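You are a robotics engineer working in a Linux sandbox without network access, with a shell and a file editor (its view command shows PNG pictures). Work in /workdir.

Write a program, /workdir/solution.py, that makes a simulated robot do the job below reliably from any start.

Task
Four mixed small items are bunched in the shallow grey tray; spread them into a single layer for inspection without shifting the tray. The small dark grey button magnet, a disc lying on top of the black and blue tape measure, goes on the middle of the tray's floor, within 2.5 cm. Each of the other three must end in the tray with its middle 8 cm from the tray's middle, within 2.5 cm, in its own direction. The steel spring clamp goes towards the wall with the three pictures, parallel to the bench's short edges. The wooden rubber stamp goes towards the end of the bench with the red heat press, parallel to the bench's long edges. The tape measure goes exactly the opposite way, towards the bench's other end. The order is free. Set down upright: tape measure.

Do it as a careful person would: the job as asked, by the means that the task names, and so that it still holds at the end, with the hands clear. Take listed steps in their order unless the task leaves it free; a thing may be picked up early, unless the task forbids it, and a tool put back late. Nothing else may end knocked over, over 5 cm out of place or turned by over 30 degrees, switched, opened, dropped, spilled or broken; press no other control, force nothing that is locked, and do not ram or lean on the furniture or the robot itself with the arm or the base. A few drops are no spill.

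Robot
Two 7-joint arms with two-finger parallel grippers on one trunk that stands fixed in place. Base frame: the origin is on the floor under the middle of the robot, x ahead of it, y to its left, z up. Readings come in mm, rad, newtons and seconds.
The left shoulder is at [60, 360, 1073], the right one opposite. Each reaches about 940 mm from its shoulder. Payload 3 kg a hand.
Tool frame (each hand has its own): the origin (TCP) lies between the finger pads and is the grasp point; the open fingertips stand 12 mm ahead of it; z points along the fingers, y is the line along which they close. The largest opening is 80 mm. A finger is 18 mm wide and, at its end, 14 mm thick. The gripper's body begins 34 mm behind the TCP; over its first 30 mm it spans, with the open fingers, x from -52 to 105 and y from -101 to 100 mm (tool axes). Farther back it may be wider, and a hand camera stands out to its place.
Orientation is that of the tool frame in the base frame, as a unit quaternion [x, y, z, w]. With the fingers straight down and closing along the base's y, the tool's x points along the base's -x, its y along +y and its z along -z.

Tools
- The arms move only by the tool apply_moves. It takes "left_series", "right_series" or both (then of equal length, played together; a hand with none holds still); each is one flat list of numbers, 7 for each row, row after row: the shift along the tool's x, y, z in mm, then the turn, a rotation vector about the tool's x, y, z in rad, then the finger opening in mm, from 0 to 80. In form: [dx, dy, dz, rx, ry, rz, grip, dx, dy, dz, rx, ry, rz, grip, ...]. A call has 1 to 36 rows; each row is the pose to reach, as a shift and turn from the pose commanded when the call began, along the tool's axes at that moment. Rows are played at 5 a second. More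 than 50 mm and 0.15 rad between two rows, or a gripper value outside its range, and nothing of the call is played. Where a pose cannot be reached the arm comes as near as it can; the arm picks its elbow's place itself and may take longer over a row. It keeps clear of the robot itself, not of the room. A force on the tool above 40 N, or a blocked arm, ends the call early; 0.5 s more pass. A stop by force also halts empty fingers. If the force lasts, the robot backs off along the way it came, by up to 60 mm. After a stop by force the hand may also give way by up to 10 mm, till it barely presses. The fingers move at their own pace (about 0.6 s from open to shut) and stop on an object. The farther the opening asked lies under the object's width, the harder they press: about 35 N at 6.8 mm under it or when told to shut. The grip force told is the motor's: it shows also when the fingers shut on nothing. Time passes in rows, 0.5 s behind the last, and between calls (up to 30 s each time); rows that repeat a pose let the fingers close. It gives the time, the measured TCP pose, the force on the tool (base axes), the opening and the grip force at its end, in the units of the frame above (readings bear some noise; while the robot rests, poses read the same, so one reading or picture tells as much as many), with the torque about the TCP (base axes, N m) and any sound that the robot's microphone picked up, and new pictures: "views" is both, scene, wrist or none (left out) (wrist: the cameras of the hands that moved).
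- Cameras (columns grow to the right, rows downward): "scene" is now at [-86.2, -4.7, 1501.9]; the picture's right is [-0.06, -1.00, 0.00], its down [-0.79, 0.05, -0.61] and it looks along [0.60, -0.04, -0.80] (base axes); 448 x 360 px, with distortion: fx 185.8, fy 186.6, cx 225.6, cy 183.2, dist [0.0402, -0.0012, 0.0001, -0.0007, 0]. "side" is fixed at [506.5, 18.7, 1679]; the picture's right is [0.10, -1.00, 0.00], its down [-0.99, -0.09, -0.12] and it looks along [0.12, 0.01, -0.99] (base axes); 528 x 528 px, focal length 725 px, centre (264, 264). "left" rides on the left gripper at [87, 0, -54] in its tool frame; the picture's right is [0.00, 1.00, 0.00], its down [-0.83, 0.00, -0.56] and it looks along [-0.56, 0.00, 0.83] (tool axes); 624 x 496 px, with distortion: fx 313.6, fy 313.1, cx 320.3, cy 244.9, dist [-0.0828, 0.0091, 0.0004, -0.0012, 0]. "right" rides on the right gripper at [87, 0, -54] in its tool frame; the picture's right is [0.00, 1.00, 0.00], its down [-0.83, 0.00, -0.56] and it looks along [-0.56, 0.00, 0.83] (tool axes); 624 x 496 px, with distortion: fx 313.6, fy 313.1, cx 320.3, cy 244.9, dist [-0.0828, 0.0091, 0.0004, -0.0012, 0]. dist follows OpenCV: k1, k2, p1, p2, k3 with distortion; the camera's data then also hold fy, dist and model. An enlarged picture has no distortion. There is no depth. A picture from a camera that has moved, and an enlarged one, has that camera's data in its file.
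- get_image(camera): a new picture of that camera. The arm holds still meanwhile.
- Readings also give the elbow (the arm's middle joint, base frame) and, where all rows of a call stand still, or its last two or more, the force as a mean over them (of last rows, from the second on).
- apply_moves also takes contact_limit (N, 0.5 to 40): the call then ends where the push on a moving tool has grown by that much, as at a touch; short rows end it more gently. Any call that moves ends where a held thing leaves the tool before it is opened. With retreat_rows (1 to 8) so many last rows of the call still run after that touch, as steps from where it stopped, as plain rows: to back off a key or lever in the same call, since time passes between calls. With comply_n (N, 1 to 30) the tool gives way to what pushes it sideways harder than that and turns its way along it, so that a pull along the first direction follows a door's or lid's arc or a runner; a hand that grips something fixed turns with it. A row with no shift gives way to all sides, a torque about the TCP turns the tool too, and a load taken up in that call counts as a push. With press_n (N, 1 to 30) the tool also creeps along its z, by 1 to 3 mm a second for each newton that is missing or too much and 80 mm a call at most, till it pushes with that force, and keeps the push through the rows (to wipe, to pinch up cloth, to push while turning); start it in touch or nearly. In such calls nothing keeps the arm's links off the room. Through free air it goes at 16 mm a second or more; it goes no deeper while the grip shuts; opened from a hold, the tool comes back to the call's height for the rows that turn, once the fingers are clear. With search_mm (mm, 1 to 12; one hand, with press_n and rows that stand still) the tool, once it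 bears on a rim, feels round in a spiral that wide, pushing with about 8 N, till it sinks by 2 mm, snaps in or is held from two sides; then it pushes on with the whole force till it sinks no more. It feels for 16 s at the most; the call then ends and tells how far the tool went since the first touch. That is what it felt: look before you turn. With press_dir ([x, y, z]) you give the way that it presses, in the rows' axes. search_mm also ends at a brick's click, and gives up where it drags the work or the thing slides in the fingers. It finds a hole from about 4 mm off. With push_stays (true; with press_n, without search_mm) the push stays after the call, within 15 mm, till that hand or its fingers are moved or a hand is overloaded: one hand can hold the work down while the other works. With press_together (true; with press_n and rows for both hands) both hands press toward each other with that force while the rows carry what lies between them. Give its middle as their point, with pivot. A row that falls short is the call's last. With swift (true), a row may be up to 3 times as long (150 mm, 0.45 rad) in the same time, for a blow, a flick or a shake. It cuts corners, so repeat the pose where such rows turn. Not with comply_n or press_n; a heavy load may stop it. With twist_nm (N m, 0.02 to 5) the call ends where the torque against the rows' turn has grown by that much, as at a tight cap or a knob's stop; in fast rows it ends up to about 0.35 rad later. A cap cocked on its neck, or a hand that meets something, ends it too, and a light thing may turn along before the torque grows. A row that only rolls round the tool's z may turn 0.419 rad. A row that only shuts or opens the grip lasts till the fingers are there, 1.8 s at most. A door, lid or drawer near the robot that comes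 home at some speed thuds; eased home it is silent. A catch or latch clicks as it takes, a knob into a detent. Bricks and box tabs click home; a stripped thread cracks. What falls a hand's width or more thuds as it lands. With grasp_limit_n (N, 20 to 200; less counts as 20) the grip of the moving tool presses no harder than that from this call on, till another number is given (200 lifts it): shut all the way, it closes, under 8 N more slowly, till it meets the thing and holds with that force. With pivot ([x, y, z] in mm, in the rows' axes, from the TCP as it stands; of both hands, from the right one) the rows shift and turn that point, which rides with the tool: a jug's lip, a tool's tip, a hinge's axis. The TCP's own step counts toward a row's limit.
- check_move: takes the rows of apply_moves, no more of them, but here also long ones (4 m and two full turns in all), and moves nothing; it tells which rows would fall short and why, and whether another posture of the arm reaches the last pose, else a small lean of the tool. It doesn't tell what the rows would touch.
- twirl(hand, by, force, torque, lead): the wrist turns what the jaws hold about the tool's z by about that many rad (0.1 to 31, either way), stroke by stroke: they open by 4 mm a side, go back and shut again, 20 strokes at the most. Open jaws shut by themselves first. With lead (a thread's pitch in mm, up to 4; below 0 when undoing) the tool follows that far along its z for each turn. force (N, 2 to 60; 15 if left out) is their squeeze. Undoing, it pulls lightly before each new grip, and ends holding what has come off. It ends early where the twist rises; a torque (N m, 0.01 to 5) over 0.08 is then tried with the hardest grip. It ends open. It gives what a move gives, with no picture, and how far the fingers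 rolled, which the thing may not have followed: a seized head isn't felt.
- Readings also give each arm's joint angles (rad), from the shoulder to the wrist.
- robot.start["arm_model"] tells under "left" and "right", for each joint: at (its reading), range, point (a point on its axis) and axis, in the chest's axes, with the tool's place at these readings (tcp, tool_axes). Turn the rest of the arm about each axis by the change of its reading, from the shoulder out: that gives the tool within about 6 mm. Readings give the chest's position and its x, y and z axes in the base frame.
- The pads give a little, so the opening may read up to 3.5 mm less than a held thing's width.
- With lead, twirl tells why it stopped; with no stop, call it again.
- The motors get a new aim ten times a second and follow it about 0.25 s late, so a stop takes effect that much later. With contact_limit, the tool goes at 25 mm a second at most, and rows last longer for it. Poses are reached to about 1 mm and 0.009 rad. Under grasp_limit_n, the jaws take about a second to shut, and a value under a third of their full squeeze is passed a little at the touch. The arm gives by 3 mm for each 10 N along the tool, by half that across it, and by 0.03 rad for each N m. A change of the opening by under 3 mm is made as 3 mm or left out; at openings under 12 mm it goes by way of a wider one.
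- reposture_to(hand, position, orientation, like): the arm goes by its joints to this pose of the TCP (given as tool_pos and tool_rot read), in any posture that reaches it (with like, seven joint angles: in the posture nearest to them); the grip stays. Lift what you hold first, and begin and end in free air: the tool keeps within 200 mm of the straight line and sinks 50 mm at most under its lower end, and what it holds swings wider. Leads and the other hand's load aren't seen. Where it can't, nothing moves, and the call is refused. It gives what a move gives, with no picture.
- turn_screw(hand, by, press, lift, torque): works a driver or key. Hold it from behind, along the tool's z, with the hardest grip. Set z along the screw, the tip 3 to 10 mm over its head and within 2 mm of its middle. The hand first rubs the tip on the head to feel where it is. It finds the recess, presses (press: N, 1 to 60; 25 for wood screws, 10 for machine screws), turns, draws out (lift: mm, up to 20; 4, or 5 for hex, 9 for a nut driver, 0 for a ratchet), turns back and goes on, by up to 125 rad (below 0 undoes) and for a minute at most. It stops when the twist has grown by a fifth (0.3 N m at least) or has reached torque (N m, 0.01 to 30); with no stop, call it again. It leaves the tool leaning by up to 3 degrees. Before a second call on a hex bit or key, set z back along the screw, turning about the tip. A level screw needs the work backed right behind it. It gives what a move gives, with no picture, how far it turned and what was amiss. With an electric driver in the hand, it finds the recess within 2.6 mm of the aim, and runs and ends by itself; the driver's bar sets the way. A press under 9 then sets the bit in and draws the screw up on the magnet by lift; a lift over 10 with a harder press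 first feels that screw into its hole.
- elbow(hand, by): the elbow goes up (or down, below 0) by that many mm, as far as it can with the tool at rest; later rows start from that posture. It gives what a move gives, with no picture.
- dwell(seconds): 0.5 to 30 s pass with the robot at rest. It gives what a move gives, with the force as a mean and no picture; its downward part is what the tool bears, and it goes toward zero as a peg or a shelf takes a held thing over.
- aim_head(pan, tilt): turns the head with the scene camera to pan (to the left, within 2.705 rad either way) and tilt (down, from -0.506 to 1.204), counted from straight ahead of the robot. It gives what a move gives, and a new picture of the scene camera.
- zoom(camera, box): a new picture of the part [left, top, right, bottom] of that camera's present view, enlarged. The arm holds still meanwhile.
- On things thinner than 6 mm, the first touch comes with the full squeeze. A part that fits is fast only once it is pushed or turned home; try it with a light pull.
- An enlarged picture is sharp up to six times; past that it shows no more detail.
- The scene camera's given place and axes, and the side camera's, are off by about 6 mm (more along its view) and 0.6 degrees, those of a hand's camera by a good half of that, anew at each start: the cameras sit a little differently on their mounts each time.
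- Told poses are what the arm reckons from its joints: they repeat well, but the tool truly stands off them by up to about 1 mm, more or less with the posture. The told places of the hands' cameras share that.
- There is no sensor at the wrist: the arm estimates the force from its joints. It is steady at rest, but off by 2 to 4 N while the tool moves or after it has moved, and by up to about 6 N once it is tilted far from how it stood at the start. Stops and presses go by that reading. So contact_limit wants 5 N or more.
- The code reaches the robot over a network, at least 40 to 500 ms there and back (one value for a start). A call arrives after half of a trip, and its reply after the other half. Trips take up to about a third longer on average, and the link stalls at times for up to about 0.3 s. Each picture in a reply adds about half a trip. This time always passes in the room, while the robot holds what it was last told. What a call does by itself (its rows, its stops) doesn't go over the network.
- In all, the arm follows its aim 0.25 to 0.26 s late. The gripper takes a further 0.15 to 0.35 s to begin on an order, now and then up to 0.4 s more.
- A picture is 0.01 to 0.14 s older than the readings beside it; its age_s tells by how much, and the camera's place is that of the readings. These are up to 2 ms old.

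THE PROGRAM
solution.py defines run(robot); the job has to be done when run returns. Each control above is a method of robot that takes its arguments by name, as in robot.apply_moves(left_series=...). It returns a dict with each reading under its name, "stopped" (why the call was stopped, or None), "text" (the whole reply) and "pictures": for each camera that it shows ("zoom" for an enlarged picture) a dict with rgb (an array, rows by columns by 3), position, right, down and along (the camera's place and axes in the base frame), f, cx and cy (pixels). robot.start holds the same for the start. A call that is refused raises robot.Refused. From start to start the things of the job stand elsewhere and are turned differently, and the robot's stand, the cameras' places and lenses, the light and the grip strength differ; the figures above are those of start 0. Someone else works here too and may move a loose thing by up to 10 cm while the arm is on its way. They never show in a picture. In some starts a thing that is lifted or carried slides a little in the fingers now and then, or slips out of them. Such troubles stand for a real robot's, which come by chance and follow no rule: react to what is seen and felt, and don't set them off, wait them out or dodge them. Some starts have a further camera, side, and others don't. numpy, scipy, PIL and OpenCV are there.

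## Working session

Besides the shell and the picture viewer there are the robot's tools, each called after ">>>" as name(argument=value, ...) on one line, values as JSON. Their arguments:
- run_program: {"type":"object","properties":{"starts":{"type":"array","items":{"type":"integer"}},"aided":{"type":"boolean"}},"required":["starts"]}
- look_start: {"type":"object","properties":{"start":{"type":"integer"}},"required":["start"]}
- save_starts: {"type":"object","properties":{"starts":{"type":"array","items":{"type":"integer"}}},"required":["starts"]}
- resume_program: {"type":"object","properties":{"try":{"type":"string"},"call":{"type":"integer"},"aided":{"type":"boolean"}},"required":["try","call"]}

Start 0 reads:
time: 0.0
left_tool_pos: [579.3, 309.3, 1063.3]
left_tool_rot: [-0.001, 1.0, 0.0, -0.001]
left_contact_force: [0.0, 0.0, 0.0]
left_ft_torque: [0.0, 0.0, 0.0]
left_opening: 80.0
left_grasp_force: 0.0
left_joint angles: [0.063, -0.066, 0.033, 2.169, 0.003, 1.042, 0.096]
left_elbow: [121.0, 352.9, 1393.9]
right_tool_pos: [608.3, -265.7, 1013.0]
right_tool_rot: [0.0, 1.0, 0.0, 0.0]
right_contact_force: [0.0, 0.0, 0.0]
right_ft_torque: [0.0, 0.0, 0.0]
right_opening: 80.0
right_grasp_force: 0.0
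right_joint angles: [0.101, 0.087, 0.072, 2.115, -0.009, 0.939, 0.176]
right_elbow: [169.1, -343.0, 1381.0]
chest position: [0.0, 0.2, 1073.0]
chest axes: [[1.0, 0.0, 0.0], [0.0, 1.0, 0.0], [0.0, 0.0, 1.0]]
head pan, tilt: [-0.059, 0.92]
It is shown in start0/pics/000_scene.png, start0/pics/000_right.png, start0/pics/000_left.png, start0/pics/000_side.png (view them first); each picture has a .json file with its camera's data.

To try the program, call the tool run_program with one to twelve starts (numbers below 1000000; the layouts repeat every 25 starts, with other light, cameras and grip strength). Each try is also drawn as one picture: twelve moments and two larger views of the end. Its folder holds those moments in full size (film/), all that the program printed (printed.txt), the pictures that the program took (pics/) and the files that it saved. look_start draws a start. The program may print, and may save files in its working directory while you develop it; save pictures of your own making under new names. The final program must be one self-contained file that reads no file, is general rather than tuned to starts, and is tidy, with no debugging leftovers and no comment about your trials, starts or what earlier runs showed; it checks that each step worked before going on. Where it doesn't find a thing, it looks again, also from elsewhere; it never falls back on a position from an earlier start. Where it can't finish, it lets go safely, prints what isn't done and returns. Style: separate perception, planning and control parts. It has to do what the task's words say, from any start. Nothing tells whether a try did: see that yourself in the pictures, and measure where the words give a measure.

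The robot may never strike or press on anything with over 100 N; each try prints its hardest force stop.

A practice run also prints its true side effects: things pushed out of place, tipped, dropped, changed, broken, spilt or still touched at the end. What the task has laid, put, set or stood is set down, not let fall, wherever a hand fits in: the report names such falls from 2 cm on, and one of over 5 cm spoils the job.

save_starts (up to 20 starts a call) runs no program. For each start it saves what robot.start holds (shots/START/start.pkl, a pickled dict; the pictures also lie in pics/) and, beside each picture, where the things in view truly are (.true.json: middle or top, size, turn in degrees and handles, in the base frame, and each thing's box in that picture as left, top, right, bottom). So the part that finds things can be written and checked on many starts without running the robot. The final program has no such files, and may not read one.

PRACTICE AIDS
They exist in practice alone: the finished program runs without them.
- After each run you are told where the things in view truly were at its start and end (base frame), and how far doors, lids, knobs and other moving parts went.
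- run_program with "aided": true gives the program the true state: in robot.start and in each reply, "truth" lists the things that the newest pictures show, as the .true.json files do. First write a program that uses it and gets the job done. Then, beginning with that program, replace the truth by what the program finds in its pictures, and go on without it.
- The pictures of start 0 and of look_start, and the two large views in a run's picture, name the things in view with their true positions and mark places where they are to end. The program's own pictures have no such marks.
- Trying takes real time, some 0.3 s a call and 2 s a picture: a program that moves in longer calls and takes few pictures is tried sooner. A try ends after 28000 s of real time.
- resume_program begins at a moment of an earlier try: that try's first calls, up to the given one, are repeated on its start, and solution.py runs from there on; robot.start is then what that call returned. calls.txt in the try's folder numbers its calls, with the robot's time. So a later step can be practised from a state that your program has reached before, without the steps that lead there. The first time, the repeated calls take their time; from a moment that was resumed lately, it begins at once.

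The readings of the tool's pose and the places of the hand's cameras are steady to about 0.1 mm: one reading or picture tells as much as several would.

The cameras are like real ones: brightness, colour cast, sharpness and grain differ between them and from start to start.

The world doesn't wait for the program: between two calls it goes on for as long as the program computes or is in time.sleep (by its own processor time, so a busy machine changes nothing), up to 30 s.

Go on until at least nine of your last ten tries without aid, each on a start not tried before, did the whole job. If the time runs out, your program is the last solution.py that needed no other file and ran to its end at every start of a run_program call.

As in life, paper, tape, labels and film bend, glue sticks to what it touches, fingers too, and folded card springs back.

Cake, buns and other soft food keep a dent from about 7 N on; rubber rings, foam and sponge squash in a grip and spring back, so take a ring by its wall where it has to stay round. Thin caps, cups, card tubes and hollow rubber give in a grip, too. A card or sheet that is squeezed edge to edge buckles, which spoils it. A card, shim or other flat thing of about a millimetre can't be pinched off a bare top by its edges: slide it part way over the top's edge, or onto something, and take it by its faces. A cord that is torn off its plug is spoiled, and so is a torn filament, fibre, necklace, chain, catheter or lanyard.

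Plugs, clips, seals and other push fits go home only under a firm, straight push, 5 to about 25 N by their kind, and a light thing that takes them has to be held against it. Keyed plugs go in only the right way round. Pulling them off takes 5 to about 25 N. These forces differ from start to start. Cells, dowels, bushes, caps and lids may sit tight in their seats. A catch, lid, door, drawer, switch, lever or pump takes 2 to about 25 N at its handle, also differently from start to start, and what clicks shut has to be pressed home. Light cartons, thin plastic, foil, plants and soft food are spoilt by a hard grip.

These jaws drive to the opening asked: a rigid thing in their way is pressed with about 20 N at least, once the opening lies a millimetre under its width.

```bash
cd /workdir; ls -laR . | head -50; cat start0/pics/*.json; nproc; free -g; python3 -c "import cv2, numpy, scipy; print(cv2.__version__, numpy.__version__, scipy.__version__)"; pip list 2>/dev/null
```

```text
.:
total 16
drwxr-xr-x  4 agent agent 4096 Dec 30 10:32 .
drwxr-xr-x 22 root  root  4096 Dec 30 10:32 ..
drwxr-xr-x  2 agent agent 4096 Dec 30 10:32 pics
drwxr-xr-x  3 agent agent 4096 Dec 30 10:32 start0

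./pics:
total 8
drwxr-xr-x 2 agent agent 4096 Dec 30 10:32 .
drwxr-xr-x 4 agent agent 4096 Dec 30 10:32 ..

./start0:
total 12
drwxr-xr-x 3 agent agent 4096 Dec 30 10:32 .
drwxr-xr-x 4 agent agent 4096 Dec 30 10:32 ..
drwxr-xr-x 2 agent agent 4096 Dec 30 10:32 pics

./start0/pics:
total 1684
drwxr-xr-x 2 agent agent   4096 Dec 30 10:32 .
drwxr-xr-x 3 agent agent   4096 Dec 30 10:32 ..
-rw-r--r-- 1 agent agent    268 Jan  1  1970 000_left.json
-rw-r--r-- 1 agent agent 458263 Jan  1  1970 000_left.png
-rw-r--r-- 1 agent agent    275 Jan  1  1970 000_right.json
-rw-r--r-- 1 agent agent 513303 Jan  1  1970 000_right.png
-rw-r--r-- 1 agent agent    275 Jan  1  1970 000_scene.json
-rw-r--r-- 1 agent agent 228647 Jan  1  1970 000_scene.png
-rw-r--r-- 1 agent agent    194 Jan  1  1970 000_side.json
-rw-r--r-- 1 agent agent 491852 Jan  1  1970 000_side.png
{"position": [492.8, 309.1, 1117.1], "right": [-0.0012, 1.0, 0.0], "down": [0.8283, 0.0009, 0.5603], "along": [0.5603, 0.0006, -0.8283], "f": 313.6, "cx": 320.3, "cy": 244.9, "fy": 313.1, "dist": [-0.0828, 0.0091, 0.0004, -0.0012, 0], "model": "radial", "age_s": 0.11}{"position": [521.0, -266.0, 1066.0], "right": [-0.0002, 1.0, -0.0004], "down": [0.8274, 0.0004, 0.5616], "along": [0.5616, -0.0002, -0.8274], "f": 313.6, "cx": 320.3, "cy": 244.9, "fy": 313.1, "dist": [-0.0828, 0.0091, 0.0004, -0.0012, 0], "model": "radial", "age_s": 0.099}{"position": [-86.2, -4.7, 1501.9], "right": [-0.0599, -0.9982, 0.0], "down": [-0.7943, 0.0477, -0.6057], "along": [0.6046, -0.0363, -0.7957], "f": 185.8, "cx": 225.6, "cy": 183.2, "fy": 186.6, "dist": [0.0402, -0.0012, 0.0001, -0.0007, 0], "model": "radial", "age_s": 0.108}{"position": [506.5, 18.7, 1679.0], "right": [0.095, -0.9955, 0.0], "down": [-0.9883, -0.0943, -0.1202], "along": [0.1197,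 0.0114, -0.9927], "f": 725.3, "cx": 264.0, "cy": 264.0, "age_s": 0.107}2
               total        used        free      shared  buff/cache   available
Mem:               3           0           3           0           0           3
Swap:              0           0           0
4.12.0 2.3.5 1.16.1
```

View /workdir/start0/pics/000_scene.png

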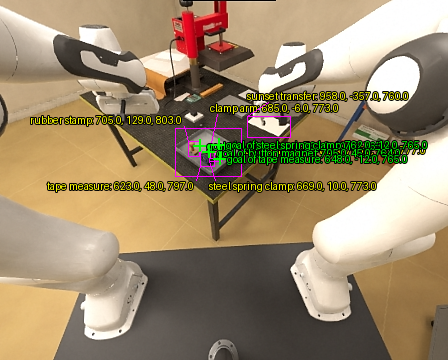

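View /workdir/start0/pics/000_right.png

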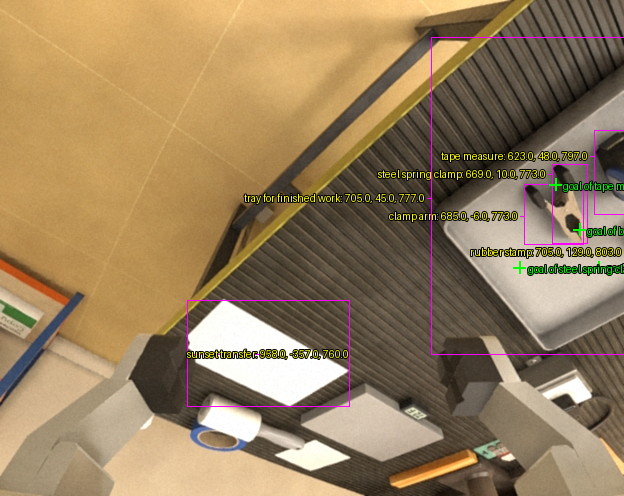

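View /workdir/start0/pics/000_left.png

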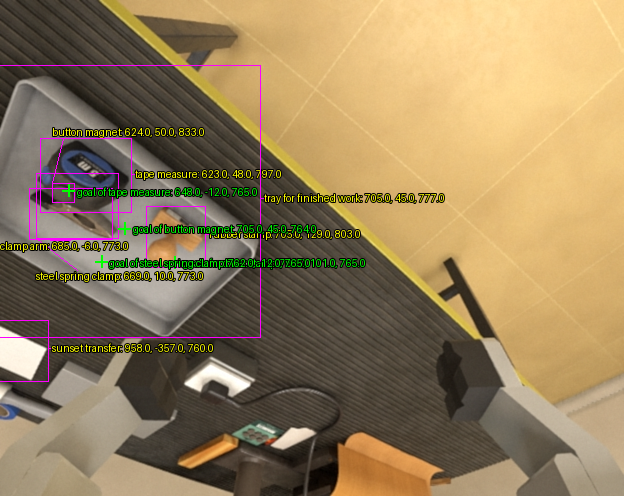

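View /workdir/start0/pics/000_side.png

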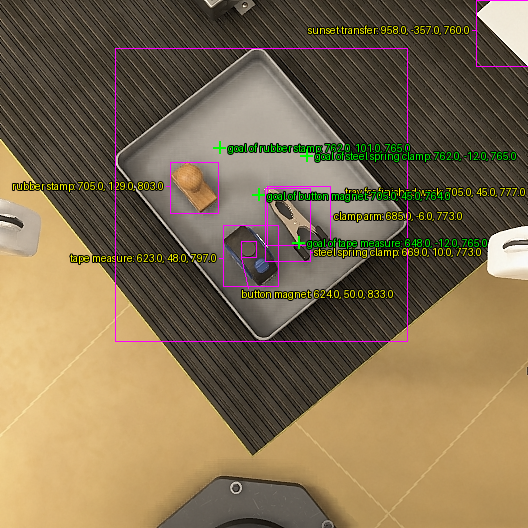

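>>> save_starts(starts=[0,1,2,3,4,5,6,7,8,9,10,11,12,13,14,15,16,17,18,19])

```text
shots/0: start.pkl, pics/000_scene.true.json, pics/000_right.true.json, pics/000_left.true.json, pics/000_side.true.json
shots/1: start.pkl, pics/000_scene.true.json, pics/000_right.true.json, pics/000_left.true.json, pics/000_side.true.json
shots/2: start.pkl, pics/000_scene.true.json, pics/000_right.true.json, pics/000_left.true.json, pics/000_side.true.json
shots/3: start.pkl, pics/000_scene.true.json, pics/000_right.true.json, pics/000_left.true.json, pics/000_side.true.json
shots/4: start.pkl, pics/000_scene.true.json, pics/000_right.true.json, pics/000_left.true.json, pics/000_side.true.json
shots/5: start.pkl, pics/000_scene.true.json, pics/000_right.true.json, pics/000_left.true.json, pics/000_side.true.json
shots/6: start.pkl, pics/000_scene.true.json, pics/000_right.true.json, pics/000_left.true.json, pics/000_side.true.json
shots/7: start.pkl, pics/000_scene.true.json, pics/000_right.true.json, pics/000_left.true.json, pics/000_side.true.json
shots/8: start.pkl, pics/000_scene.true.json, pics/000_right.true.json, pics/000_left.true.json, pics/000_side.true.json
shots/9: start.pkl, pics/000_scene.true.json, pics/000_right.true.json, pics/000_left.true.json, pics/000_side.true.json
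shots/10: start.pkl, pics/000_scene.true.json, pics/000_right.true.json, pics/000_left.true.json, pics/000_side.true.json
shots/11: start.pkl, pics/000_scene.true.json, pics/000_right.true.json, pics/000_left.true.json, pics/000_side.true.json
shots/12: start.pkl, pics/000_scene.true.json, pics/000_right.true.json, pics/000_left.true.json, pics/000_side.true.json
shots/13: start.pkl, pics/000_scene.true.json, pics/000_right.true.json, pics/000_left.true.json, pics/000_side.true.json
shots/14: start.pkl, pics/000_scene.true.json, pics/000_right.true.json, pics/000_left.true.json, pics/000_side.true.json
shots/15: start.pkl, pics/000_scene.true.json, pics/000_right.true.json, pics/000_left.true.json, pics/000_side.true.json
shots/16: start.pkl, pics/000_scene.true.json, pics/000_right.true.json, pics/000_left.true.json, pics/000_side.true.json
shots/17: start.pkl, pics/000_scene.true.json, pics/000_right.true.json, pics/000_left.true.json, pics/000_side.true.json
shots/18: start.pkl, pics/000_scene.true.json, pics/000_right.true.json, pics/000_left.true.json, pics/000_side.true.json
shots/19: start.pkl, pics/000_scene.true.json, pics/000_right.true.json, pics/000_left.true.json, pics/000_side.true.json
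```

>>> save_starts(starts=[20,21,22,23,24,25,26,27,28,29,30,31,32,33,34,35,36,37,38,39])

```text
shots/20: start.pkl, pics/000_scene.true.json, pics/000_right.true.json, pics/000_left.true.json, pics/000_side.true.json
shots/21: start.pkl, pics/000_scene.true.json, pics/000_right.true.json, pics/000_left.true.json, pics/000_side.true.json
shots/22: start.pkl, pics/000_scene.true.json, pics/000_right.true.json, pics/000_left.true.json, pics/000_side.true.json
shots/23: start.pkl, pics/000_scene.true.json, pics/000_right.true.json, pics/000_left.true.json, pics/000_side.true.json
shots/24: start.pkl, pics/000_scene.true.json, pics/000_right.true.json, pics/000_left.true.json, pics/000_side.true.json
shots/25: start.pkl, pics/000_scene.true.json, pics/000_right.true.json, pics/000_left.true.json, pics/000_side.true.json
shots/26: start.pkl, pics/000_scene.true.json, pics/000_right.true.json, pics/000_left.true.json, pics/000_side.true.json
shots/27: start.pkl, pics/000_scene.true.json, pics/000_right.true.json, pics/000_left.true.json, pics/000_side.true.json
shots/28: start.pkl, pics/000_scene.true.json, pics/000_right.true.json, pics/000_left.true.json, pics/000_side.true.json
shots/29: start.pkl, pics/000_scene.true.json, pics/000_right.true.json, pics/000_left.true.json, pics/000_side.true.json
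shots/30: start.pkl, pics/000_scene.true.json, pics/000_right.true.json, pics/000_left.true.json, pics/000_side.true.json
shots/31: start.pkl, pics/000_scene.true.json, pics/000_right.true.json, pics/000_left.true.json, pics/000_side.true.json
shots/32: start.pkl, pics/000_scene.true.json, pics/000_right.true.json, pics/000_left.true.json, pics/000_side.true.json
shots/33: start.pkl, pics/000_scene.true.json, pics/000_right.true.json, pics/000_left.true.json, pics/000_side.true.json
shots/34: start.pkl, pics/000_scene.true.json, pics/000_right.true.json, pics/000_left.true.json, pics/000_side.true.json
shots/35: start.pkl, pics/000_scene.true.json, pics/000_right.true.json, pics/000_left.true.json, pics/000_side.true.json
shots/36: start.pkl, pics/000_scene.true.json, pics/000_right.true.json, pics/000_left.true.json, pics/000_side.true.json
shots/37: start.pkl, pics/000_scene.true.json, pics/000_right.true.json, pics/000_left.true.json, pics/000_side.true.json
shots/38: start.pkl, pics/000_scene.true.json, pics/000_right.true.json, pics/000_left.true.json, pics/000_side.true.json
shots/39: start.pkl, pics/000_scene.true.json, pics/000_right.true.json, pics/000_left.true.json, pics/000_side.true.json
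```

```bash
cd /workdir; ls shots/0 shots/0/pics; cat shots/0/pics/000_side.true.json; echo; cat shots/0/pics/000_scene.true.json; python3 -c "
import pickle
d=pickle.load(open('shots/0/start.pkl','rb'))
for k,v in d.items():
    if k=='pictures':
        for c,p in v.items(): print(c,{a:(b if a!='rgb' else b.shape) for a,b in p.items()})
    else: print(k,':',v)
"
```

```text
shots/0:
pics
start.pkl

shots/0/pics:
000_left.json
000_left.png
000_left.true.json
000_right.json
000_right.png
000_right.true.json
000_scene.json
000_scene.png
000_scene.true.json
000_side.json
000_side.png
000_side.true.json
{"time_s": 0.0, "things": [{"name": "rubber stamp", "centre": [705.0, 129.0, 803.0], "size": [62.0, 32.0, 78.0], "yaw": -135.0, "tilt": 0, "foot_top_z": [764.0, 842.0], "handles": [[705.0, 129.0, 825.0]], "box": [170, 162, 218, 213]}, {"name": "tray for finished work", "top": [705.0, 45.0, 764.0], "size": [284.0, 224.0], "yaw": -135.0}, {"name": "steel spring clamp", "centre": [669.0, 10.0, 773.0], "size": [100.0, 21.0, 18.0], "yaw": -135.0, "tilt": 0, "foot_top_z": [764.0, 782.0], "box": [265, 188, 310, 261]}, {"name": "button magnet", "centre": [624.0, 50.0, 833.0], "size": [18.0, 18.0, 5.0], "yaw": -137.0, "tilt": 7, "foot_top_z": [829.0, 837.0], "box": [241, 241, 256, 257]}, {"name": "tape measure", "centre": [623.0, 48.0, 797.0], "size": [72.0, 32.0, 67.0], "yaw": -135.0, "tilt": 1, "foot_top_z": [764.0, 831.0], "box": [223, 225, 278, 286]}, {"name": "clamp arm", "centre": [685.0, -6.0, 773.0], "moves": "turns", "axis": [0.0, 0.0, 1.0], "pivot": [671.0, -4.0, 773.0], "now": 0.0, "shut_open": [-32.0, 0.0], "box": [267, 186, 330, 245]}, {"name": "tray for finished work", "centre": [705.0, 45.0, 777.0], "size": [300.0, 240.0, 35.0], "yaw": -135.0, "tilt": 0, "foot_top_z":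 [760.0, 795.0], "box": [115, 48, 407, 341]}, {"name": "sunset transfer", "centre": [958.0, -357.0, 760.0], "corners": [[936.0, -497.0, 760.0], [1095.0, -320.0, 760.0], [981.0, -217.0, 760.0], [821.0, -394.0, 760.0]], "top_z": 760.0, "own_corners": [[981.0, -217.0, 760.0], [821.0, -394.0, 760.0], [936.0, -497.0, 760.0], [1095.0, -320.0, 760.0]], "lies_open": 1.0, "box": [476, 0, 528, 66]}]}
{"time_s": 0.0, "things": [{"name": "rubber stamp", "centre": [705.0, 129.0, 803.0], "size": [62.0, 32.0, 78.0], "yaw": -135.0, "tilt": 0, "foot_top_z": [764.0, 842.0], "handles": [[705.0, 129.0, 825.0]], "box": [188, 141, 199, 156]}, {"name": "tray for finished work", "top": [705.0, 45.0, 764.0], "size": [284.0, 224.0], "yaw": -135.0}, {"name": "steel spring clamp", "centre": [669.0, 10.0, 773.0], "size": [100.0, 21.0, 18.0], "yaw": -135.0, "tilt": 0, "foot_top_z": [764.0, 782.0], "box": [209, 148, 221, 161]}, {"name": "button magnet", "centre": [624.0, 50.0, 833.0], "size": [18.0, 18.0, 5.0], "yaw": -137.0, "tilt": 7, "foot_top_z": [829.0, 837.0]}, {"name": "tape measure", "centre": [623.0, 48.0, 797.0], "size": [72.0, 32.0, 67.0], "yaw": -135.0, "tilt": 1, "foot_top_z": [764.0, 831.0], "box": [200, 151, 214, 166]}, {"name": "clamp arm", "centre": [685.0, -6.0, 773.0], "moves": "turns", "axis": [0.0, 0.0, 1.0], "pivot": [671.0, -4.0, 773.0], "now": 0.0, "shut_open": [-32.0, 0.0], "box": [210, 148, 225, 158]}, {"name": "tray for finished work", "centre": [705.0, 45.0, 777.0], "size": [300.0, 240.0, 35.0], "yaw": -135.0, "tilt": 0, "foot_top_z": [760.0, 795.0], "box": [175, 128, 241, 176]}, {"name": "sunset transfer", "centre": [958.0, -357.0, 760.0], "corners": [[936.0, -497.0, 760.0], [1095.0, -320.0, 760.0], [981.0, -217.0, 760.0], [821.0, -394.0, 760.0]], "top_z": 760.0, "own_corners":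 [[981.0, -217.0, 760.0], [821.0, -394.0, 760.0], [936.0, -497.0, 760.0], [1095.0, -320.0, 760.0]], "lies_open": 1.0, "box": [247, 116, 290, 137]}]}stopped : None
text : time: 0.0
left_tool_pos: [579.3, 309.3, 1063.3]
left_tool_rot: [-0.001, 1.0, 0.0, -0.001]
left_contact_force: [0.0, 0.0, 0.0]
left_ft_torque: [0.0, 0.0, 0.0]
left_opening: 80.0
left_grasp_force: 0.0
left_joint angles: [0.063, -0.066, 0.033, 2.169, 0.003, 1.042, 0.096]
left_elbow: [121.0, 352.9, 1393.9]
right_tool_pos: [608.3, -265.7, 1013.0]
right_tool_rot: [0.0, 1.0, 0.0, 0.0]
right_contact_force: [0.0, 0.0, 0.0]
right_ft_torque: [0.0, 0.0, 0.0]
right_opening: 80.0
right_grasp_force: 0.0
right_joint angles: [0.101, 0.087, 0.072, 2.115, -0.009, 0.939, 0.176]
right_elbow: [169.1, -343.0, 1381.0]
chest position: [0.0, 0.2, 1073.0]
chest axes: [[1.0, 0.0, 0.0], [0.0, 1.0, 0.0], [0.0, 0.0, 1.0]]
head pan, tilt: [-0.059, 0.92]
time : 0.0
left_tool_pos : [579.3, 309.3, 1063.3]
left_tool_rot : [-0.001, 1.0, 0.0, -0.001]
left_contact_force : [0.0, 0.0, 0.0]
left_ft_torque : [0.0, 0.0, 0.0]
left_opening : 80.0
left_grasp_force : 0.0
left_joint angles : [0.063, -0.066, 0.033, 2.169, 0.003, 1.042, 0.096]
left_elbow : [121.0, 352.9, 1393.9]
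right_tool_pos : [608.3, -265.7, 1013.0]
right_tool_rot : [0.0, 1.0, 0.0, 0.0]
right_contact_force : [0.0, 0.0, 0.0]
right_ft_torque : [0.0, 0.0, 0.0]
right_opening : 80.0
right_grasp_force : 0.0
right_joint angles : [0.101, 0.087, 0.072, 2.115, -0.009, 0.939, 0.176]
right_elbow : [169.1, -343.0, 1381.0]
chest position : [0.0, 0.2, 1073.0]
chest axes : [[1.0, 0.0, 0.0], [0.0, 1.0, 0.0], [0.0, 0.0, 1.0]]
head pan, tilt : [-0.059, 0.92]
scene {'position': array([ -86.2,   -4.7, 1501.9]), 'right': array([-0.0599, -0.9982,  0.    ]), 'down': array([-0.7943,  0.0477, -0.6057]), 'along': array([ 0.6046, -0.0363, -0.7957]), 'f': 185.8, 'cx': 225.6, 'cy': 183.2, 'fy': 186.6, 'dist': array([ 0.0402, -0.0012,  0.0001, -0.0007,  0.    ]), 'model': 'radial', 'age_s': 0.108, 'rgb': (360, 448, 3)}
right {'position': array([ 521., -266., 1066.]), 'right': array([-2.e-04,  1.e+00, -4.e-04]), 'down': array([8.274e-01, 4.000e-04, 5.616e-01]), 'along': array([ 5.616e-01, -2.000e-04, -8.274e-01]), 'f': 313.6, 'cx': 320.3, 'cy': 244.9, 'fy': 313.1, 'dist': array([-0.0828,  0.0091,  0.0004, -0.0012,  0.    ]), 'model': 'radial', 'age_s': 0.099, 'rgb': (496, 624, 3)}
left {'position': array([ 492.8,  309.1, 1117.1]), 'right': array([-0.0012,  1.    ,  0.    ]), 'down': array([0.8283, 0.0009, 0.5603]), 'along': array([ 5.603e-01,  6.000e-04, -8.283e-01]), 'f': 313.6, 'cx': 320.3, 'cy': 244.9, 'fy': 313.1, 'dist': array([-0.0828,  0.0091,  0.0004, -0.0012,  0.    ]), 'model': 'radial', 'age_s': 0.11, 'rgb': (496, 624, 3)}
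side {'position': array([ 506.5,   18.7, 1679. ]), 'right': array([ 0.095 , -0.9955,  0.    ]), 'down': array([-0.9883, -0.0943, -0.1202]), 'along': array([ 0.1197,  0.0114, -0.9927]), 'f': 725.3, 'cx': 264.0, 'cy': 264.0, 'age_s': 0.107, 'rgb': (528, 528, 3)}
arm_model : {'left': {'at': [0.06318, -0.06702, 0.03351, 2.16892, 0.00332, 1.04109, 0.09652], 'range': [[-2.86234, 2.86234], [-1.72788, 1.72788], [-2.86234, 2.86234], [0.10472, 3.03687], [-2.86234, 2.86234], [-0.57596, 3.12414], [-3.64774, 2.07694]], 'point': [[60.0, 360.0, 0.0], [60.0, 360.0, 0.0], [38.9, 361.3, 315.3], [120.8, 353.4, 320.8], [492.0, 317.7, 197.4], [492.0, 317.7, 197.4], [579.4, 309.3, 90.3]], 'axis': [[0.0, 0.0, -1.0], [0.0631, 0.998, 0.0], [0.0668, -0.0042, -0.9978], [0.0965, 0.9953, 0.0022], [-0.8583, 0.082, 0.5065], [0.0948, 0.9955, -0.0006], [0.0016, 0.0004, 1.0]], 'slides': [False, False, False, False, False, False, False], 'tcp': [579.3, 309.3, -9.7], 'tool_axes': [[-1.0, -0.0016, 0.0016], [-0.0016, 1.0, -0.0004], [-0.0016, -0.0004, -1.0]]}, 'right': {'at': [0.10088, 0.08796, 0.07086, 2.11534, -0.00873, 0.93881, 0.1761], 'range': [[-2.86234, 2.86234], [-1.72788, 1.72788], [-2.86234, 2.86234], [0.10472, 3.03687], [-2.86234, 2.86234], [-0.57596, 3.12414], [-3.64774, 2.07694]], 'point': [[60.0, -360.0, 0.0], [60.0, -360.0, 0.0], [87.6, -357.2, 314.8], [168.6, -343.1, 307.5], [521.7, -281.0, 147.2], [521.7, -281.0, 147.2], [608.3, -265.6, 40.1]], 'axis': [[0.0, 0.0, 1.0], [-0.1006, 0.9949, 0.0], [0.0874, 0.0088, 0.9961], [-0.1706, 0.9853, 0.0062], [0.7942, 0.1413, -0.591], [-0.1757, 0.9844, -0.0008], [-0.0001, -0.0008, -1.0]], 'slides': [False, False, False, False, False, False, False], 'tcp': [608.3, -265.7, -59.9], 'tool_axes': [[-1.0, -0.0005, 0.0001], [-0.0005, 1.0, -0.0008], [-0.0001, -0.0008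, -1.0]]}}
```

```bash
cd /workdir; cat > summ.py <<'E'
import json,glob,pickle,numpy as np,os
for s in range(40):
    d=pickle.load(open(f'shots/{s}/start.pkl','rb'))
    T={}
    for f in glob.glob(f'shots/{s}/pics/*.true.json'):
        for t in json.load(open(f))['things']:
            if 'centre' in t: T[t['name']]=t
    tr=T['tray for finished work']; c=np.array(tr['centre']); a=np.radians(tr['yaw'])
    R=np.array([[np.cos(a),np.sin(a)],[-np.sin(a),np.cos(a)]])
    print(s,'side' if 'side' in d['pictures'] else '    ','tray',tr['centre'],tr['size'],tr['yaw'],tr['foot_top_z'],'head',d['head pan, tilt'], 'L',d['left_tool_pos'],'R',d['right_tool_pos'])
    if s<25:
      for n,t in T.items():
        if n.startswith('tray'): continue
        if n in('clamp arm',): continue
        print('     ',n,np.round(R@(np.array(t['centre'])-c)[:2]),t.get('size'),'yaw',(t['yaw']-tr['yaw']+180)%360-180 if 'yaw' in t else None,'tilt',t.get('tilt'),t.get('foot_top_z'))
E
python3 summ.py
```

```text
0 side tray [705.0, 45.0, 777.0] [300.0, 240.0, 35.0] -135.0 [760.0, 795.0] head [-0.059, 0.92] L [579.3, 309.3, 1063.3] R [608.3, -265.7, 1013.0]
      rubber stamp [-59. -59.] [62.0, 32.0, 78.0] yaw 0.0 tilt 0 [764.0, 842.0]
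      steel spring clamp [50. -1.] [100.0, 21.0, 18.0] yaw 0.0 tilt 0 [764.0, 782.0]
      button magnet [ 54. -61.] [18.0, 18.0, 5.0] yaw -2.0 tilt 7 [829.0, 837.0]
      tape measure [ 56. -60.] [72.0, 32.0, 67.0] yaw 0.0 tilt 1 [764.0, 831.0]
      sunset transfer [105. 463.] None yaw None tilt None None
1 side tray [785.0, -35.0, 777.0] [300.0, 240.0, 35.0] -135.0 [760.0, 795.0] head [-0.192, 0.592] L [495.6, 169.1, 1034.5] R [489.3, -285.3, 1037.1]
      rubber stamp [-60. -60.] [62.0, 32.0, 78.0] yaw 0.0 tilt 0 [764.0, 842.0]
      steel spring clamp [50. -1.] [100.0, 21.0, 18.0] yaw 0.0 tilt 0 [764.0, 782.0]
      button magnet [ 53. -62.] [18.0, 18.0, 5.0] yaw -2.0 tilt 7 [829.0, 837.0]
      tape measure [ 55. -61.] [72.0, 32.0, 67.0] yaw 0.0 tilt 1 [764.0, 831.0]
2 side tray [659.0, -48.0, 777.0] [300.0, 240.0, 35.0] -135.0 [760.0, 795.0] head [-0.117, 0.949] L [487.0, 183.3, 1079.8] R [510.6, -319.3, 1014.0]
      rubber stamp [-60. -60.] [62.0, 32.0, 78.0] yaw 0.0 tilt 0 [764.0, 842.0]
      steel spring clamp [50. -1.] [100.0, 21.0, 18.0] yaw 0.0 tilt 0 [764.0, 782.0]
      button magnet [ 53. -62.] [18.0, 18.0, 5.0] yaw -2.0 tilt 7 [829.0, 837.0]
      tape measure [ 55. -61.] [72.0, 32.0, 67.0] yaw 0.0 tilt 1 [764.0, 831.0]
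3 side tray [689.0, 53.0, 777.0] [300.0, 240.0, 35.0] -135.0 [760.0, 795.0] head [0.127, 1.011] L [517.6, 282.7, 1077.0] R [565.5, -132.0, 1024.7]
      rubber stamp [-60. -60.] [62.0, 32.0, 78.0] yaw 0.0 tilt 0 [764.0, 842.0]
      steel spring clamp [49. -0.] [100.0, 21.0, 18.0] yaw 0.0 tilt 0 [764.0, 782.0]
      button magnet [ 52. -61.] [18.0, 18.0, 5.0] yaw -2.0 tilt 7 [829.0, 837.0]
      tape measure [ 54. -60.] [72.0, 32.0, 67.0] yaw 0.0 tilt 1 [764.0, 831.0]
4 side tray [687.0, 63.0, 777.0] [300.0, 240.0, 35.0] -135.0 [760.0, 795.0] head [0.304, 0.997] L [527.0, 223.5, 974.1] R [582.8, -222.4, 1001.8]
      rubber stamp [-60. -60.] [62.0, 32.0, 78.0] yaw 0.0 tilt 0 [764.0, 842.0]
      steel spring clamp [50. -1.] [100.0, 21.0, 18.0] yaw 0.0 tilt 0 [764.0, 782.0]
      button magnet [ 53. -62.] [18.0, 18.0, 5.0] yaw -2.0 tilt 7 [829.0, 837.0]
      tape measure [ 55. -61.] [72.0, 32.0, 67.0] yaw 0.0 tilt 1 [764.0, 831.0]
5 side tray [706.0, -71.0, 777.0] [300.0, 240.0, 35.0] -135.0 [760.0, 795.0] head [0.07, 0.744] L [572.8, 199.1, 1015.6] R [456.2, -285.3, 1005.2]
      rubber stamp [-60. -60.] [62.0, 32.0, 78.0] yaw 0.0 tilt 0 [764.0, 842.0]
      steel spring clamp [49. -0.] [100.0, 21.0, 18.0] yaw 0.0 tilt 0 [764.0, 782.0]
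      button magnet [ 53. -60.] [18.0, 18.0, 5.0] yaw -2.0 tilt 7 [829.0, 837.0]
      tape measure [ 54. -60.] [72.0, 32.0, 67.0] yaw 0.0 tilt 1 [764.0, 831.0]
6 side tray [686.0, 64.0, 777.0] [300.0, 240.0, 35.0] -135.0 [760.0, 795.0] head [0.281, 0.764] L [517.7, 245.8, 1016.5] R [626.3, -153.2, 1029.4]
      rubber stamp [-59. -59.] [62.0, 32.0, 78.0] yaw 0.0 tilt 0 [764.0, 842.0]
      steel spring clamp [50. -1.] [100.0, 21.0, 18.0] yaw 0.0 tilt 0 [764.0, 782.0]
      button magnet [ 54. -61.] [18.0, 18.0, 5.0] yaw -2.0 tilt 7 [829.0, 837.0]
      tape measure [ 56. -60.] [72.0, 32.0, 67.0] yaw 0.0 tilt 1 [764.0, 831.0]
7 side tray [675.0, 75.0, 777.0] [300.0, 240.0, 35.0] -135.0 [760.0, 795.0] head [0.363, 0.969] L [454.8, 264.7, 1076.1] R [566.6, -107.8, 999.7]
      rubber stamp [-60. -60.] [62.0, 32.0, 78.0] yaw 0.0 tilt 0 [764.0, 842.0]
      steel spring clamp [50. -1.] [100.0, 21.0, 18.0] yaw 0.0 tilt 0 [764.0, 782.0]
      button magnet [ 53. -62.] [18.0, 18.0, 5.0] yaw -2.0 tilt 7 [829.0, 837.0]
      tape measure [ 55. -61.] [72.0, 32.0, 67.0] yaw 0.0 tilt 1 [764.0, 831.0]
8 side tray [674.0, -33.0, 777.0] [300.0, 240.0, 35.0] -135.0 [760.0, 795.0] head [0.131, 0.892] L [498.1, 143.6, 1021.6] R [538.8, -323.7, 1002.4]
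      rubber stamp [-60. -60.] [62.0, 32.0, 78.0] yaw 0.0 tilt 0 [764.0, 842.0]
      steel spring clamp [50. -1.] [100.0, 21.0, 18.0] yaw 0.0 tilt 0 [764.0, 782.0]
      button magnet [ 53. -62.] [18.0, 18.0, 5.0] yaw -2.0 tilt 7 [829.0, 837.0]
      tape measure [ 55. -61.] [72.0, 32.0, 67.0] yaw 0.0 tilt 1 [764.0, 831.0]
9 side tray [672.0, 7.0, 777.0] [300.0, 240.0, 35.0] -135.0 [760.0, 795.0] head [-0.072, 0.841] L [596.3, 319.8, 987.0] R [634.2, -200.5, 971.8]
      rubber stamp [-60. -60.] [62.0, 32.0, 78.0] yaw 0.0 tilt 0 [764.0, 842.0]
      steel spring clamp [50. -1.] [100.0, 21.0, 18.0] yaw 0.0 tilt 0 [764.0, 782.0]
      button magnet [ 53. -62.] [18.0, 18.0, 5.0] yaw -2.0 tilt 7 [829.0, 837.0]
      tape measure [ 55. -61.] [72.0, 32.0, 67.0] yaw 0.0 tilt 1 [764.0, 831.0]
      sunset transfer [105. 460.] None yaw None tilt None None
10 side tray [685.0, 64.0, 777.0] [300.0, 240.0, 35.0] -135.0 [760.0, 795.0] head [-0.129, 0.613] L [587.2, 352.7, 1003.5] R [525.1, -222.4, 997.0]
      rubber stamp [-60. -60.] [62.0, 32.0, 78.0] yaw 0.0 tilt 0 [764.0, 842.0]
      steel spring clamp [50. -1.] [100.0, 21.0, 18.0] yaw 0.0 tilt 0 [764.0, 782.0]
      button magnet [ 53. -62.] [18.0, 18.0, 5.0] yaw -2.0 tilt 7 [829.0, 837.0]
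      tape measure [ 54. -60.] [72.0, 32.0, 67.0] yaw 0.0 tilt 1 [764.0, 831.0]
11 side tray [780.0, 40.0, 777.0] [300.0, 240.0, 35.0] -135.0 [760.0, 795.0] head [-0.084, 0.579] L [516.1, 250.2, 1068.5] R [624.9, -176.2, 1079.9]
      rubber stamp [-60. -60.] [62.0, 32.0, 78.0] yaw 0.0 tilt 0 [764.0, 842.0]
      steel spring clamp [50. -1.] [100.0, 21.0, 18.0] yaw 0.0 tilt 0 [764.0, 782.0]
      button magnet [ 53. -62.] [18.0, 18.0, 5.0] yaw -2.0 tilt 7 [829.0, 837.0]
      tape measure [ 55. -61.] [72.0, 32.0, 67.0] yaw 0.0 tilt 1 [764.0, 831.0]
12 side tray [610.0, -97.0, 777.0] [300.0, 240.0, 35.0] -135.0 [760.0, 795.0] head [-0.075, 0.923] L [607.0, 143.9, 1004.8] R [555.3, -352.6, 1036.1]
      rubber stamp [-59. -59.] [62.0, 32.0, 78.0] yaw 0.0 tilt 0 [764.0, 842.0]
      steel spring clamp [50. -1.] [100.0, 21.0, 18.0] yaw 0.0 tilt 0 [764.0, 782.0]
      button magnet [ 54. -61.] [18.0, 18.0, 5.0] yaw -2.0 tilt 7 [829.0, 837.0]
      tape measure [ 56. -60.] [72.0, 32.0, 67.0] yaw 0.0 tilt 1 [764.0, 831.0]
      press plug [-387.  115.] [34.0, 40.0, 45.0] yaw -90.0 tilt 0 [791.0, 836.0]
13 side tray [805.0, -56.0, 777.0] [300.0, 240.0, 35.0] -135.0 [760.0, 795.0] head [0.225, 0.627] L [667.9, 167.9, 1002.6] R [571.2, -296.2, 994.2]
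      rubber stamp [-60. -60.] [62.0, 32.0, 78.0] yaw 0.0 tilt 0 [764.0, 842.0]
      steel spring clamp [49. -0.] [100.0, 21.0, 18.0] yaw 0.0 tilt 0 [764.0, 782.0]
      button magnet [ 53. -62.] [18.0, 18.0, 5.0] yaw -2.0 tilt 7 [829.0, 837.0]
      tape measure [ 54. -60.] [72.0, 32.0, 67.0] yaw 0.0 tilt 1 [764.0, 831.0]
      press plug [-270.  -44.] [34.0, 40.0, 45.0] yaw -90.0 tilt 0 [791.0, 836.0]
      sunset transfer [105. 272.] None yaw None tilt None None
14 side tray [770.0, -8.0, 779.0] [300.0, 240.0, 35.0] -135.0 [760.0, 797.0] head [-0.126, 0.784] L [546.7, 230.1, 1044.1] R [476.7, -243.8, 1080.9]
      rubber stamp [-61. -61.] [62.0, 32.0, 78.0] yaw 0.0 tilt 1 [764.0, 843.0]
      steel spring clamp [50. -1.] [100.0, 21.0, 18.0] yaw 0.0 tilt 1 [765.0, 783.0]
      button magnet [ 52. -62.] [18.0, 18.0, 5.0] yaw -2.0 tilt 7 [830.0, 838.0]
      tape measure [ 55. -61.] [72.0, 32.0, 67.0] yaw 0.0 tilt 1 [764.0, 832.0]
15 side tray [787.0, -108.0, 777.0] [300.0, 240.0, 35.0] -135.0 [760.0, 795.0] head [-0.307, 0.6] L [600.3, 139.8, 1036.3] R [607.6, -337.1, 1047.4]
      rubber stamp [-60. -60.] [62.0, 32.0, 78.0] yaw 0.0 tilt 0 [764.0, 842.0]
      steel spring clamp [50. -1.] [100.0, 21.0, 18.0] yaw 0.0 tilt 0 [764.0, 782.0]
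      button magnet [ 53. -62.] [18.0, 18.0, 5.0] yaw -2.0 tilt 7 [829.0, 837.0]
      tape measure [ 55. -61.] [72.0, 32.0, 67.0] yaw 0.0 tilt 1 [764.0, 831.0]
      press plug [-270.  -68.] [34.0, 40.0, 45.0] yaw -90.0 tilt 0 [791.0, 836.0]
      sunset transfer [105. 247.] None yaw None tilt None None
16 side tray [661.0, 89.0, 777.0] [300.0, 240.0, 35.0] -135.0 [760.0, 795.0] head [0.288, 0.716] L [475.0, 318.6, 1068.8] R [591.7, -213.8, 1026.3]
      rubber stamp [-59. -59.] [62.0, 32.0, 78.0] yaw 0.0 tilt 0 [764.0, 842.0]
      steel spring clamp [50. -1.] [100.0, 21.0, 18.0] yaw 0.0 tilt 0 [764.0, 782.0]
      button magnet [ 54. -61.] [18.0, 18.0, 5.0] yaw -2.0 tilt 7 [829.0, 837.0]
      tape measure [ 55. -59.] [72.0, 32.0, 67.0] yaw 0.0 tilt 1 [764.0, 831.0]
      sunset transfer [105. 476.] None yaw None tilt None None
17 side tray [711.0, 109.0, 777.0] [300.0, 240.0, 35.0] -135.0 [760.0, 795.0] head [0.325, 0.881] L [434.0, 328.4, 1079.2] R [575.8, -135.2, 979.4]
      rubber stamp [-60. -60.] [62.0, 32.0, 78.0] yaw 0.0 tilt 0 [764.0, 842.0]
      steel spring clamp [49. -0.] [100.0, 21.0, 18.0] yaw 0.0 tilt 0 [764.0, 782.0]
      button magnet [ 53. -62.] [18.0, 18.0, 5.0] yaw -2.0 tilt 7 [829.0, 837.0]
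      tape measure [ 54. -60.] [72.0, 32.0, 67.0] yaw 0.0 tilt 1 [764.0, 831.0]
18 side tray [698.0, -9.0, 777.0] [300.0, 240.0, 35.0] -135.0 [760.0, 795.0] head [-0.246, 0.649] L [573.2, 182.8, 997.8] R [582.9, -292.4, 1053.8]
      rubber stamp [-60. -60.] [62.0, 32.0, 78.0] yaw 0.0 tilt 0 [764.0, 842.0]
      steel spring clamp [50. -1.] [100.0, 21.0, 18.0] yaw 0.0 tilt 0 [764.0, 782.0]
      button magnet [ 53. -62.] [18.0, 18.0, 5.0] yaw -2.0 tilt 7 [829.0, 837.0]
      tape measure [ 55. -61.] [72.0, 32.0, 67.0] yaw 0.0 tilt 1 [764.0, 831.0]
19 side tray [639.0, 40.0, 777.0] [300.0, 240.0, 35.0] -135.0 [760.0, 795.0] head [0.127, 0.822] L [528.0, 234.8, 996.9] R [533.2, -156.8, 1025.6]
      rubber stamp [-59. -61.] [62.0, 32.0, 78.0] yaw 0.0 tilt 0 [764.0, 842.0]
      steel spring clamp [50. -1.] [100.0, 21.0, 18.0] yaw 0.0 tilt 0 [764.0, 782.0]
      button magnet [ 53. -62.] [18.0, 18.0, 5.0] yaw -2.0 tilt 7 [829.0, 837.0]
      tape measure [ 55. -61.] [72.0, 32.0, 67.0] yaw 0.0 tilt 1 [764.0, 831.0]
20 side tray [777.0, 70.0, 779.0] [300.0, 240.0, 35.0] -135.0 [760.0, 797.0] head [-0.145, 0.915] L [567.9, 351.6, 1034.9] R [562.1, -218.0, 976.6]
      rubber stamp [-60. -60.] [62.0, 32.0, 78.0] yaw 0.0 tilt 1 [764.0, 843.0]
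      steel spring clamp [50. -1.] [100.0, 21.0, 18.0] yaw 0.0 tilt 1 [765.0, 783.0]
      button magnet [ 52. -62.] [18.0, 18.0, 5.0] yaw -4.0 tilt 7 [830.0, 838.0]
      tape measure [ 54. -60.] [72.0, 32.0, 67.0] yaw 0.0 tilt 1 [764.0, 832.0]
21 side tray [743.0, 7.0, 777.0] [300.0, 240.0, 35.0] -135.0 [760.0, 795.0] head [-0.218, 0.613] L [630.0, 261.5, 1042.7] R [562.8, -277.0, 1071.8]
      rubber stamp [-59. -59.] [62.0, 32.0, 78.0] yaw 0.0 tilt 0 [764.0, 842.0]
      steel spring clamp [51. -0.] [100.0, 21.0, 18.0] yaw 0.0 tilt 0 [764.0, 782.0]
      button magnet [ 54. -61.] [18.0, 18.0, 5.0] yaw -2.0 tilt 7 [829.0, 837.0]
      tape measure [ 55. -59.] [72.0, 32.0, 67.0] yaw 0.0 tilt 1 [764.0, 831.0]
22 side tray [751.0, -72.0, 777.0] [300.0, 240.0, 35.0] -135.0 [760.0, 795.0] head [-0.34, 0.539] L [654.4, 186.1, 1049.2] R [562.4, -297.9, 1056.3]
      rubber stamp [-60. -60.] [62.0, 32.0, 78.0] yaw 0.0 tilt 0 [764.0, 842.0]
      steel spring clamp [50. -1.] [100.0, 21.0, 18.0] yaw 0.0 tilt 0 [764.0, 782.0]
      button magnet [ 53. -62.] [18.0, 18.0, 5.0] yaw -2.0 tilt 7 [829.0, 837.0]
      tape measure [ 55. -61.] [72.0, 32.0, 67.0] yaw 0.0 tilt 1 [764.0, 831.0]
      press plug [-270.  -17.] [34.0, 40.0, 45.0] yaw -90.0 tilt 0 [791.0, 836.0]
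      sunset transfer [105. 298.] None yaw None tilt None NoneTraceback (most recent call last):
  File "/workdir/summ.py", line 8, in <module>
    tr=T['tray for finished work']; c=np.array(tr['centre']); a=np.radians(tr['yaw'])
       ~^^^^^^^^^^^^^^^^^^^^^^^^^^
KeyError: 'tray for finished work'
```

```bash
cd /workdir; cat > summ.py <<'E'
import json,glob,pickle,numpy as np,os
for s in range(23,40):
    d=pickle.load(open(f'shots/{s}/start.pkl','rb'))
    T={}
    for f in glob.glob(f'shots/{s}/pics/*.true.json'):
        for t in json.load(open(f))['things']:
            if 'centre' in t: T[t['name']]=t
    if 'tray for finished work' not in T: print(s,'no tray',list(T),list(d['pictures']),d['head pan, tilt']); continue
    tr=T['tray for finished work']; c=np.array(tr['centre']); a=np.radians(tr['yaw'])
    R=np.array([[np.cos(a),np.sin(a)],[-np.sin(a),np.cos(a)]])
    print(s,'side' if 'side' in d['pictures'] else '    ','tray',tr['centre'],tr['yaw'],tr['foot_top_z'],'head',d['head pan, tilt'], 'L',d['left_tool_pos'],'R',d['right_tool_pos'], d['chest position'], [ (n[:5],np.round(R@(np.array(t['centre'])-c)[:2]).tolist()) for n,t in T.items() if n[:4] in('rubb','stee','tape')])
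E
python3 summ.py
cat > mont.py <<'E'
import sys,cv2,numpy as np
def mont(files,out,cols,w=None,labels=None):
    ims=[cv2.imread(f) if isinstance(f,str) else f for f in files]
    ims=[i if i is not None else np.zeros((100,100,3),np.uint8) for i in ims]
    H=max(i.shape[0] for i in ims);W=max(i.shape[1] for i in ims)
    if w: H=int(H*w/W);W=w
    rows=(len(ims)+cols-1)//cols
    M=np.zeros((rows*H,cols*W,3),np.uint8)
    for k,i in enumerate(ims):
        s=min(W/i.shape[1],H/i.shape[0])
        i=cv2.resize(i,(int(i.shape[1]*s),int(i.shape[0]*s)),interpolation=cv2.INTER_AREA if s<1 else cv2.INTER_CUBIC)
        if labels: cv2.putText(i,str(labels[k]),(5,18),0,0.55,(0,255,0),2)
        M[k//cols*H:k//cols*H+i.shape[0],k%cols*W:k%cols*W+i.shape[1]]=i
    cv2.imwrite(out,M)
E
mkdir -p v; python3 -c "
from mont import *
r=list(range(0,25))
mont([f'shots/{s}/pics/000_scene.png' for s in r],'v/scenes.png',5,400,r)
mont([f'shots/{s}/pics/000_side.png' for s in r],'v/sides.png',5,360,r)
"
```

```text
23 no tray ['rubber stamp', 'steel spring clamp', 'button magnet', 'tape measure', 'clamp arm'] ['scene', 'right', 'left', 'side'] [0.005, 0.859]
24 side tray [798.0, -48.0, 777.0] -135.0 [760.0, 795.0] head [-0.082, 0.538] L [588.7, 225.4, 990.6] R [568.6, -286.4, 1045.9] [-0.1, 0.1, 1072.9] [('rubbe', [-60.0, -60.0]), ('steel', [50.0, -1.0]), ('tape ', [55.0, -61.0])]
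25 side tray [705.0, 45.0, 777.0] -135.0 [760.0, 795.0] head [-0.192, 0.621] L [560.8, 252.7, 982.1] R [503.2, -231.8, 1044.3] [0.0, -0.1, 1073.2] [('rubbe', [-60.0, -60.0]), ('steel', [50.0, -1.0]), ('tape ', [55.0, -61.0])]
26 side tray [785.0, -35.0, 777.0] -135.0 [760.0, 795.0] head [0.038, 0.869] L [492.9, 160.1, 1016.9] R [532.9, -304.7, 1079.2] [0.0, 0.1, 1073.1] [('rubbe', [-60.0, -60.0]), ('steel', [50.0, -1.0]), ('tape ', [55.0, -61.0])]
27 side tray [659.0, -48.0, 777.0] -135.0 [760.0, 795.0] head [-0.253, 0.688] L [586.5, 161.6, 1067.1] R [500.3, -206.0, 992.8] [0.2, 0.0, 1072.9] [('rubbe', [-60.0, -60.0]), ('steel', [50.0, -1.0]), ('tape ', [55.0, -61.0])]
28 side tray [689.0, 53.0, 777.0] -135.0 [760.0, 795.0] head [0.363, 0.777] L [449.6, 267.2, 1037.2] R [588.8, -224.4, 1060.8] [0.2, 0.0, 1073.2] [('rubbe', [-60.0, -60.0]), ('steel', [49.0, -0.0]), ('tape ', [54.0, -60.0])]
29 side tray [687.0, 63.0, 777.0] -135.0 [760.0, 795.0] head [-0.229, 0.808] L [503.7, 329.9, 1036.1] R [537.7, -186.8, 1029.9] [0.0, 0.0, 1073.1] [('rubbe', [-60.0, -60.0]), ('steel', [50.0, -1.0]), ('tape ', [55.0, -61.0])]
30 side tray [706.0, -71.0, 777.0] -135.0 [760.0, 795.0] head [-0.065, 0.7] L [564.2, 189.4, 1001.9] R [515.8, -338.2, 1074.4] [0.1, 0.0, 1072.9] [('rubbe', [-60.0, -60.0]), ('steel', [49.0, -0.0]), ('tape ', [54.0, -60.0])]
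31 side tray [686.0, 64.0, 777.0] -135.0 [760.0, 795.0] head [-0.206, 0.672] L [582.6, 277.4, 972.3] R [634.4, -205.5, 1063.6] [0.1, -0.0, 1073.0] [('rubbe', [-60.0, -60.0]), ('steel', [50.0, -1.0]), ('tape ', [55.0, -61.0])]
32 side tray [675.0, 75.0, 777.0] -135.0 [760.0, 795.0] head [0.276, 0.686] L [482.6, 326.8, 1047.5] R [643.7, -212.4, 984.7] [-0.0, 0.0, 1072.9] [('rubbe', [-60.0, -60.0]), ('steel', [50.0, -1.0]), ('tape ', [55.0, -61.0])]
33 side tray [674.0, -33.0, 777.0] -135.0 [760.0, 795.0] head [0.07, 0.749] L [554.8, 173.7, 1041.9] R [512.5, -274.6, 1000.2] [-0.0, 0.0, 1073.0] [('rubbe', [-60.0, -60.0]), ('steel', [50.0, -1.0]), ('tape ', [55.0, -61.0])]
34 side tray [672.0, 7.0, 777.0] -135.0 [760.0, 795.0] head [-0.253, 0.586] L [481.1, 197.2, 978.7] R [500.8, -261.7, 1045.2] [0.0, -0.0, 1073.1] [('rubbe', [-60.0, -60.0]), ('steel', [50.0, -1.0]), ('tape ', [55.0, -61.0])]
35 side tray [685.0, 64.0, 777.0] -135.0 [760.0, 795.0] head [0.148, 0.648] L [495.3, 221.9, 1045.4] R [613.1, -213.6, 977.1] [-0.1, 0.0, 1073.1] [('rubbe', [-60.0, -60.0]), ('steel', [50.0, -1.0]), ('tape ', [54.0, -60.0])]
36 side tray [780.0, 40.0, 777.0] -135.0 [760.0, 795.0] head [0.325, 0.937] L [596.6, 253.3, 1049.4] R [513.7, -207.7, 1019.4] [-0.1, -0.1, 1073.0] [('rubbe', [-60.0, -60.0]), ('steel', [50.0, -1.0]), ('tape ', [55.0, -61.0])]
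37 side tray [610.0, -97.0, 777.0] -135.0 [760.0, 795.0] head [0.065, 0.744] L [556.6, 183.3, 972.9] R [462.2, -261.0, 994.3] [-0.1, 0.2, 1073.0] [('rubbe', [-59.0, -59.0]), ('steel', [50.0, -1.0]), ('tape ', [56.0, -60.0])]
38 side tray [805.0, -56.0, 777.0] -135.0 [760.0, 795.0] head [-0.155, 0.897] L [540.1, 139.7, 1061.0] R [524.6, -298.5, 1022.8] [0.0, 0.1, 1073.1] [('rubbe', [-60.0, -60.0]), ('steel', [49.0, -0.0]), ('tape ', [54.0, -60.0])]
39 side tray [770.0, -8.0, 779.0] -135.0 [760.0, 797.0] head [0.194, 0.579] L [572.1, 253.2, 1006.6] R [502.3, -258.7, 1036.4] [0.1, -0.0, 1073.0] [('rubbe', [-61.0, -61.0]), ('steel', [50.0, -1.0]), ('tape ', [55.0, -61.0])]
```

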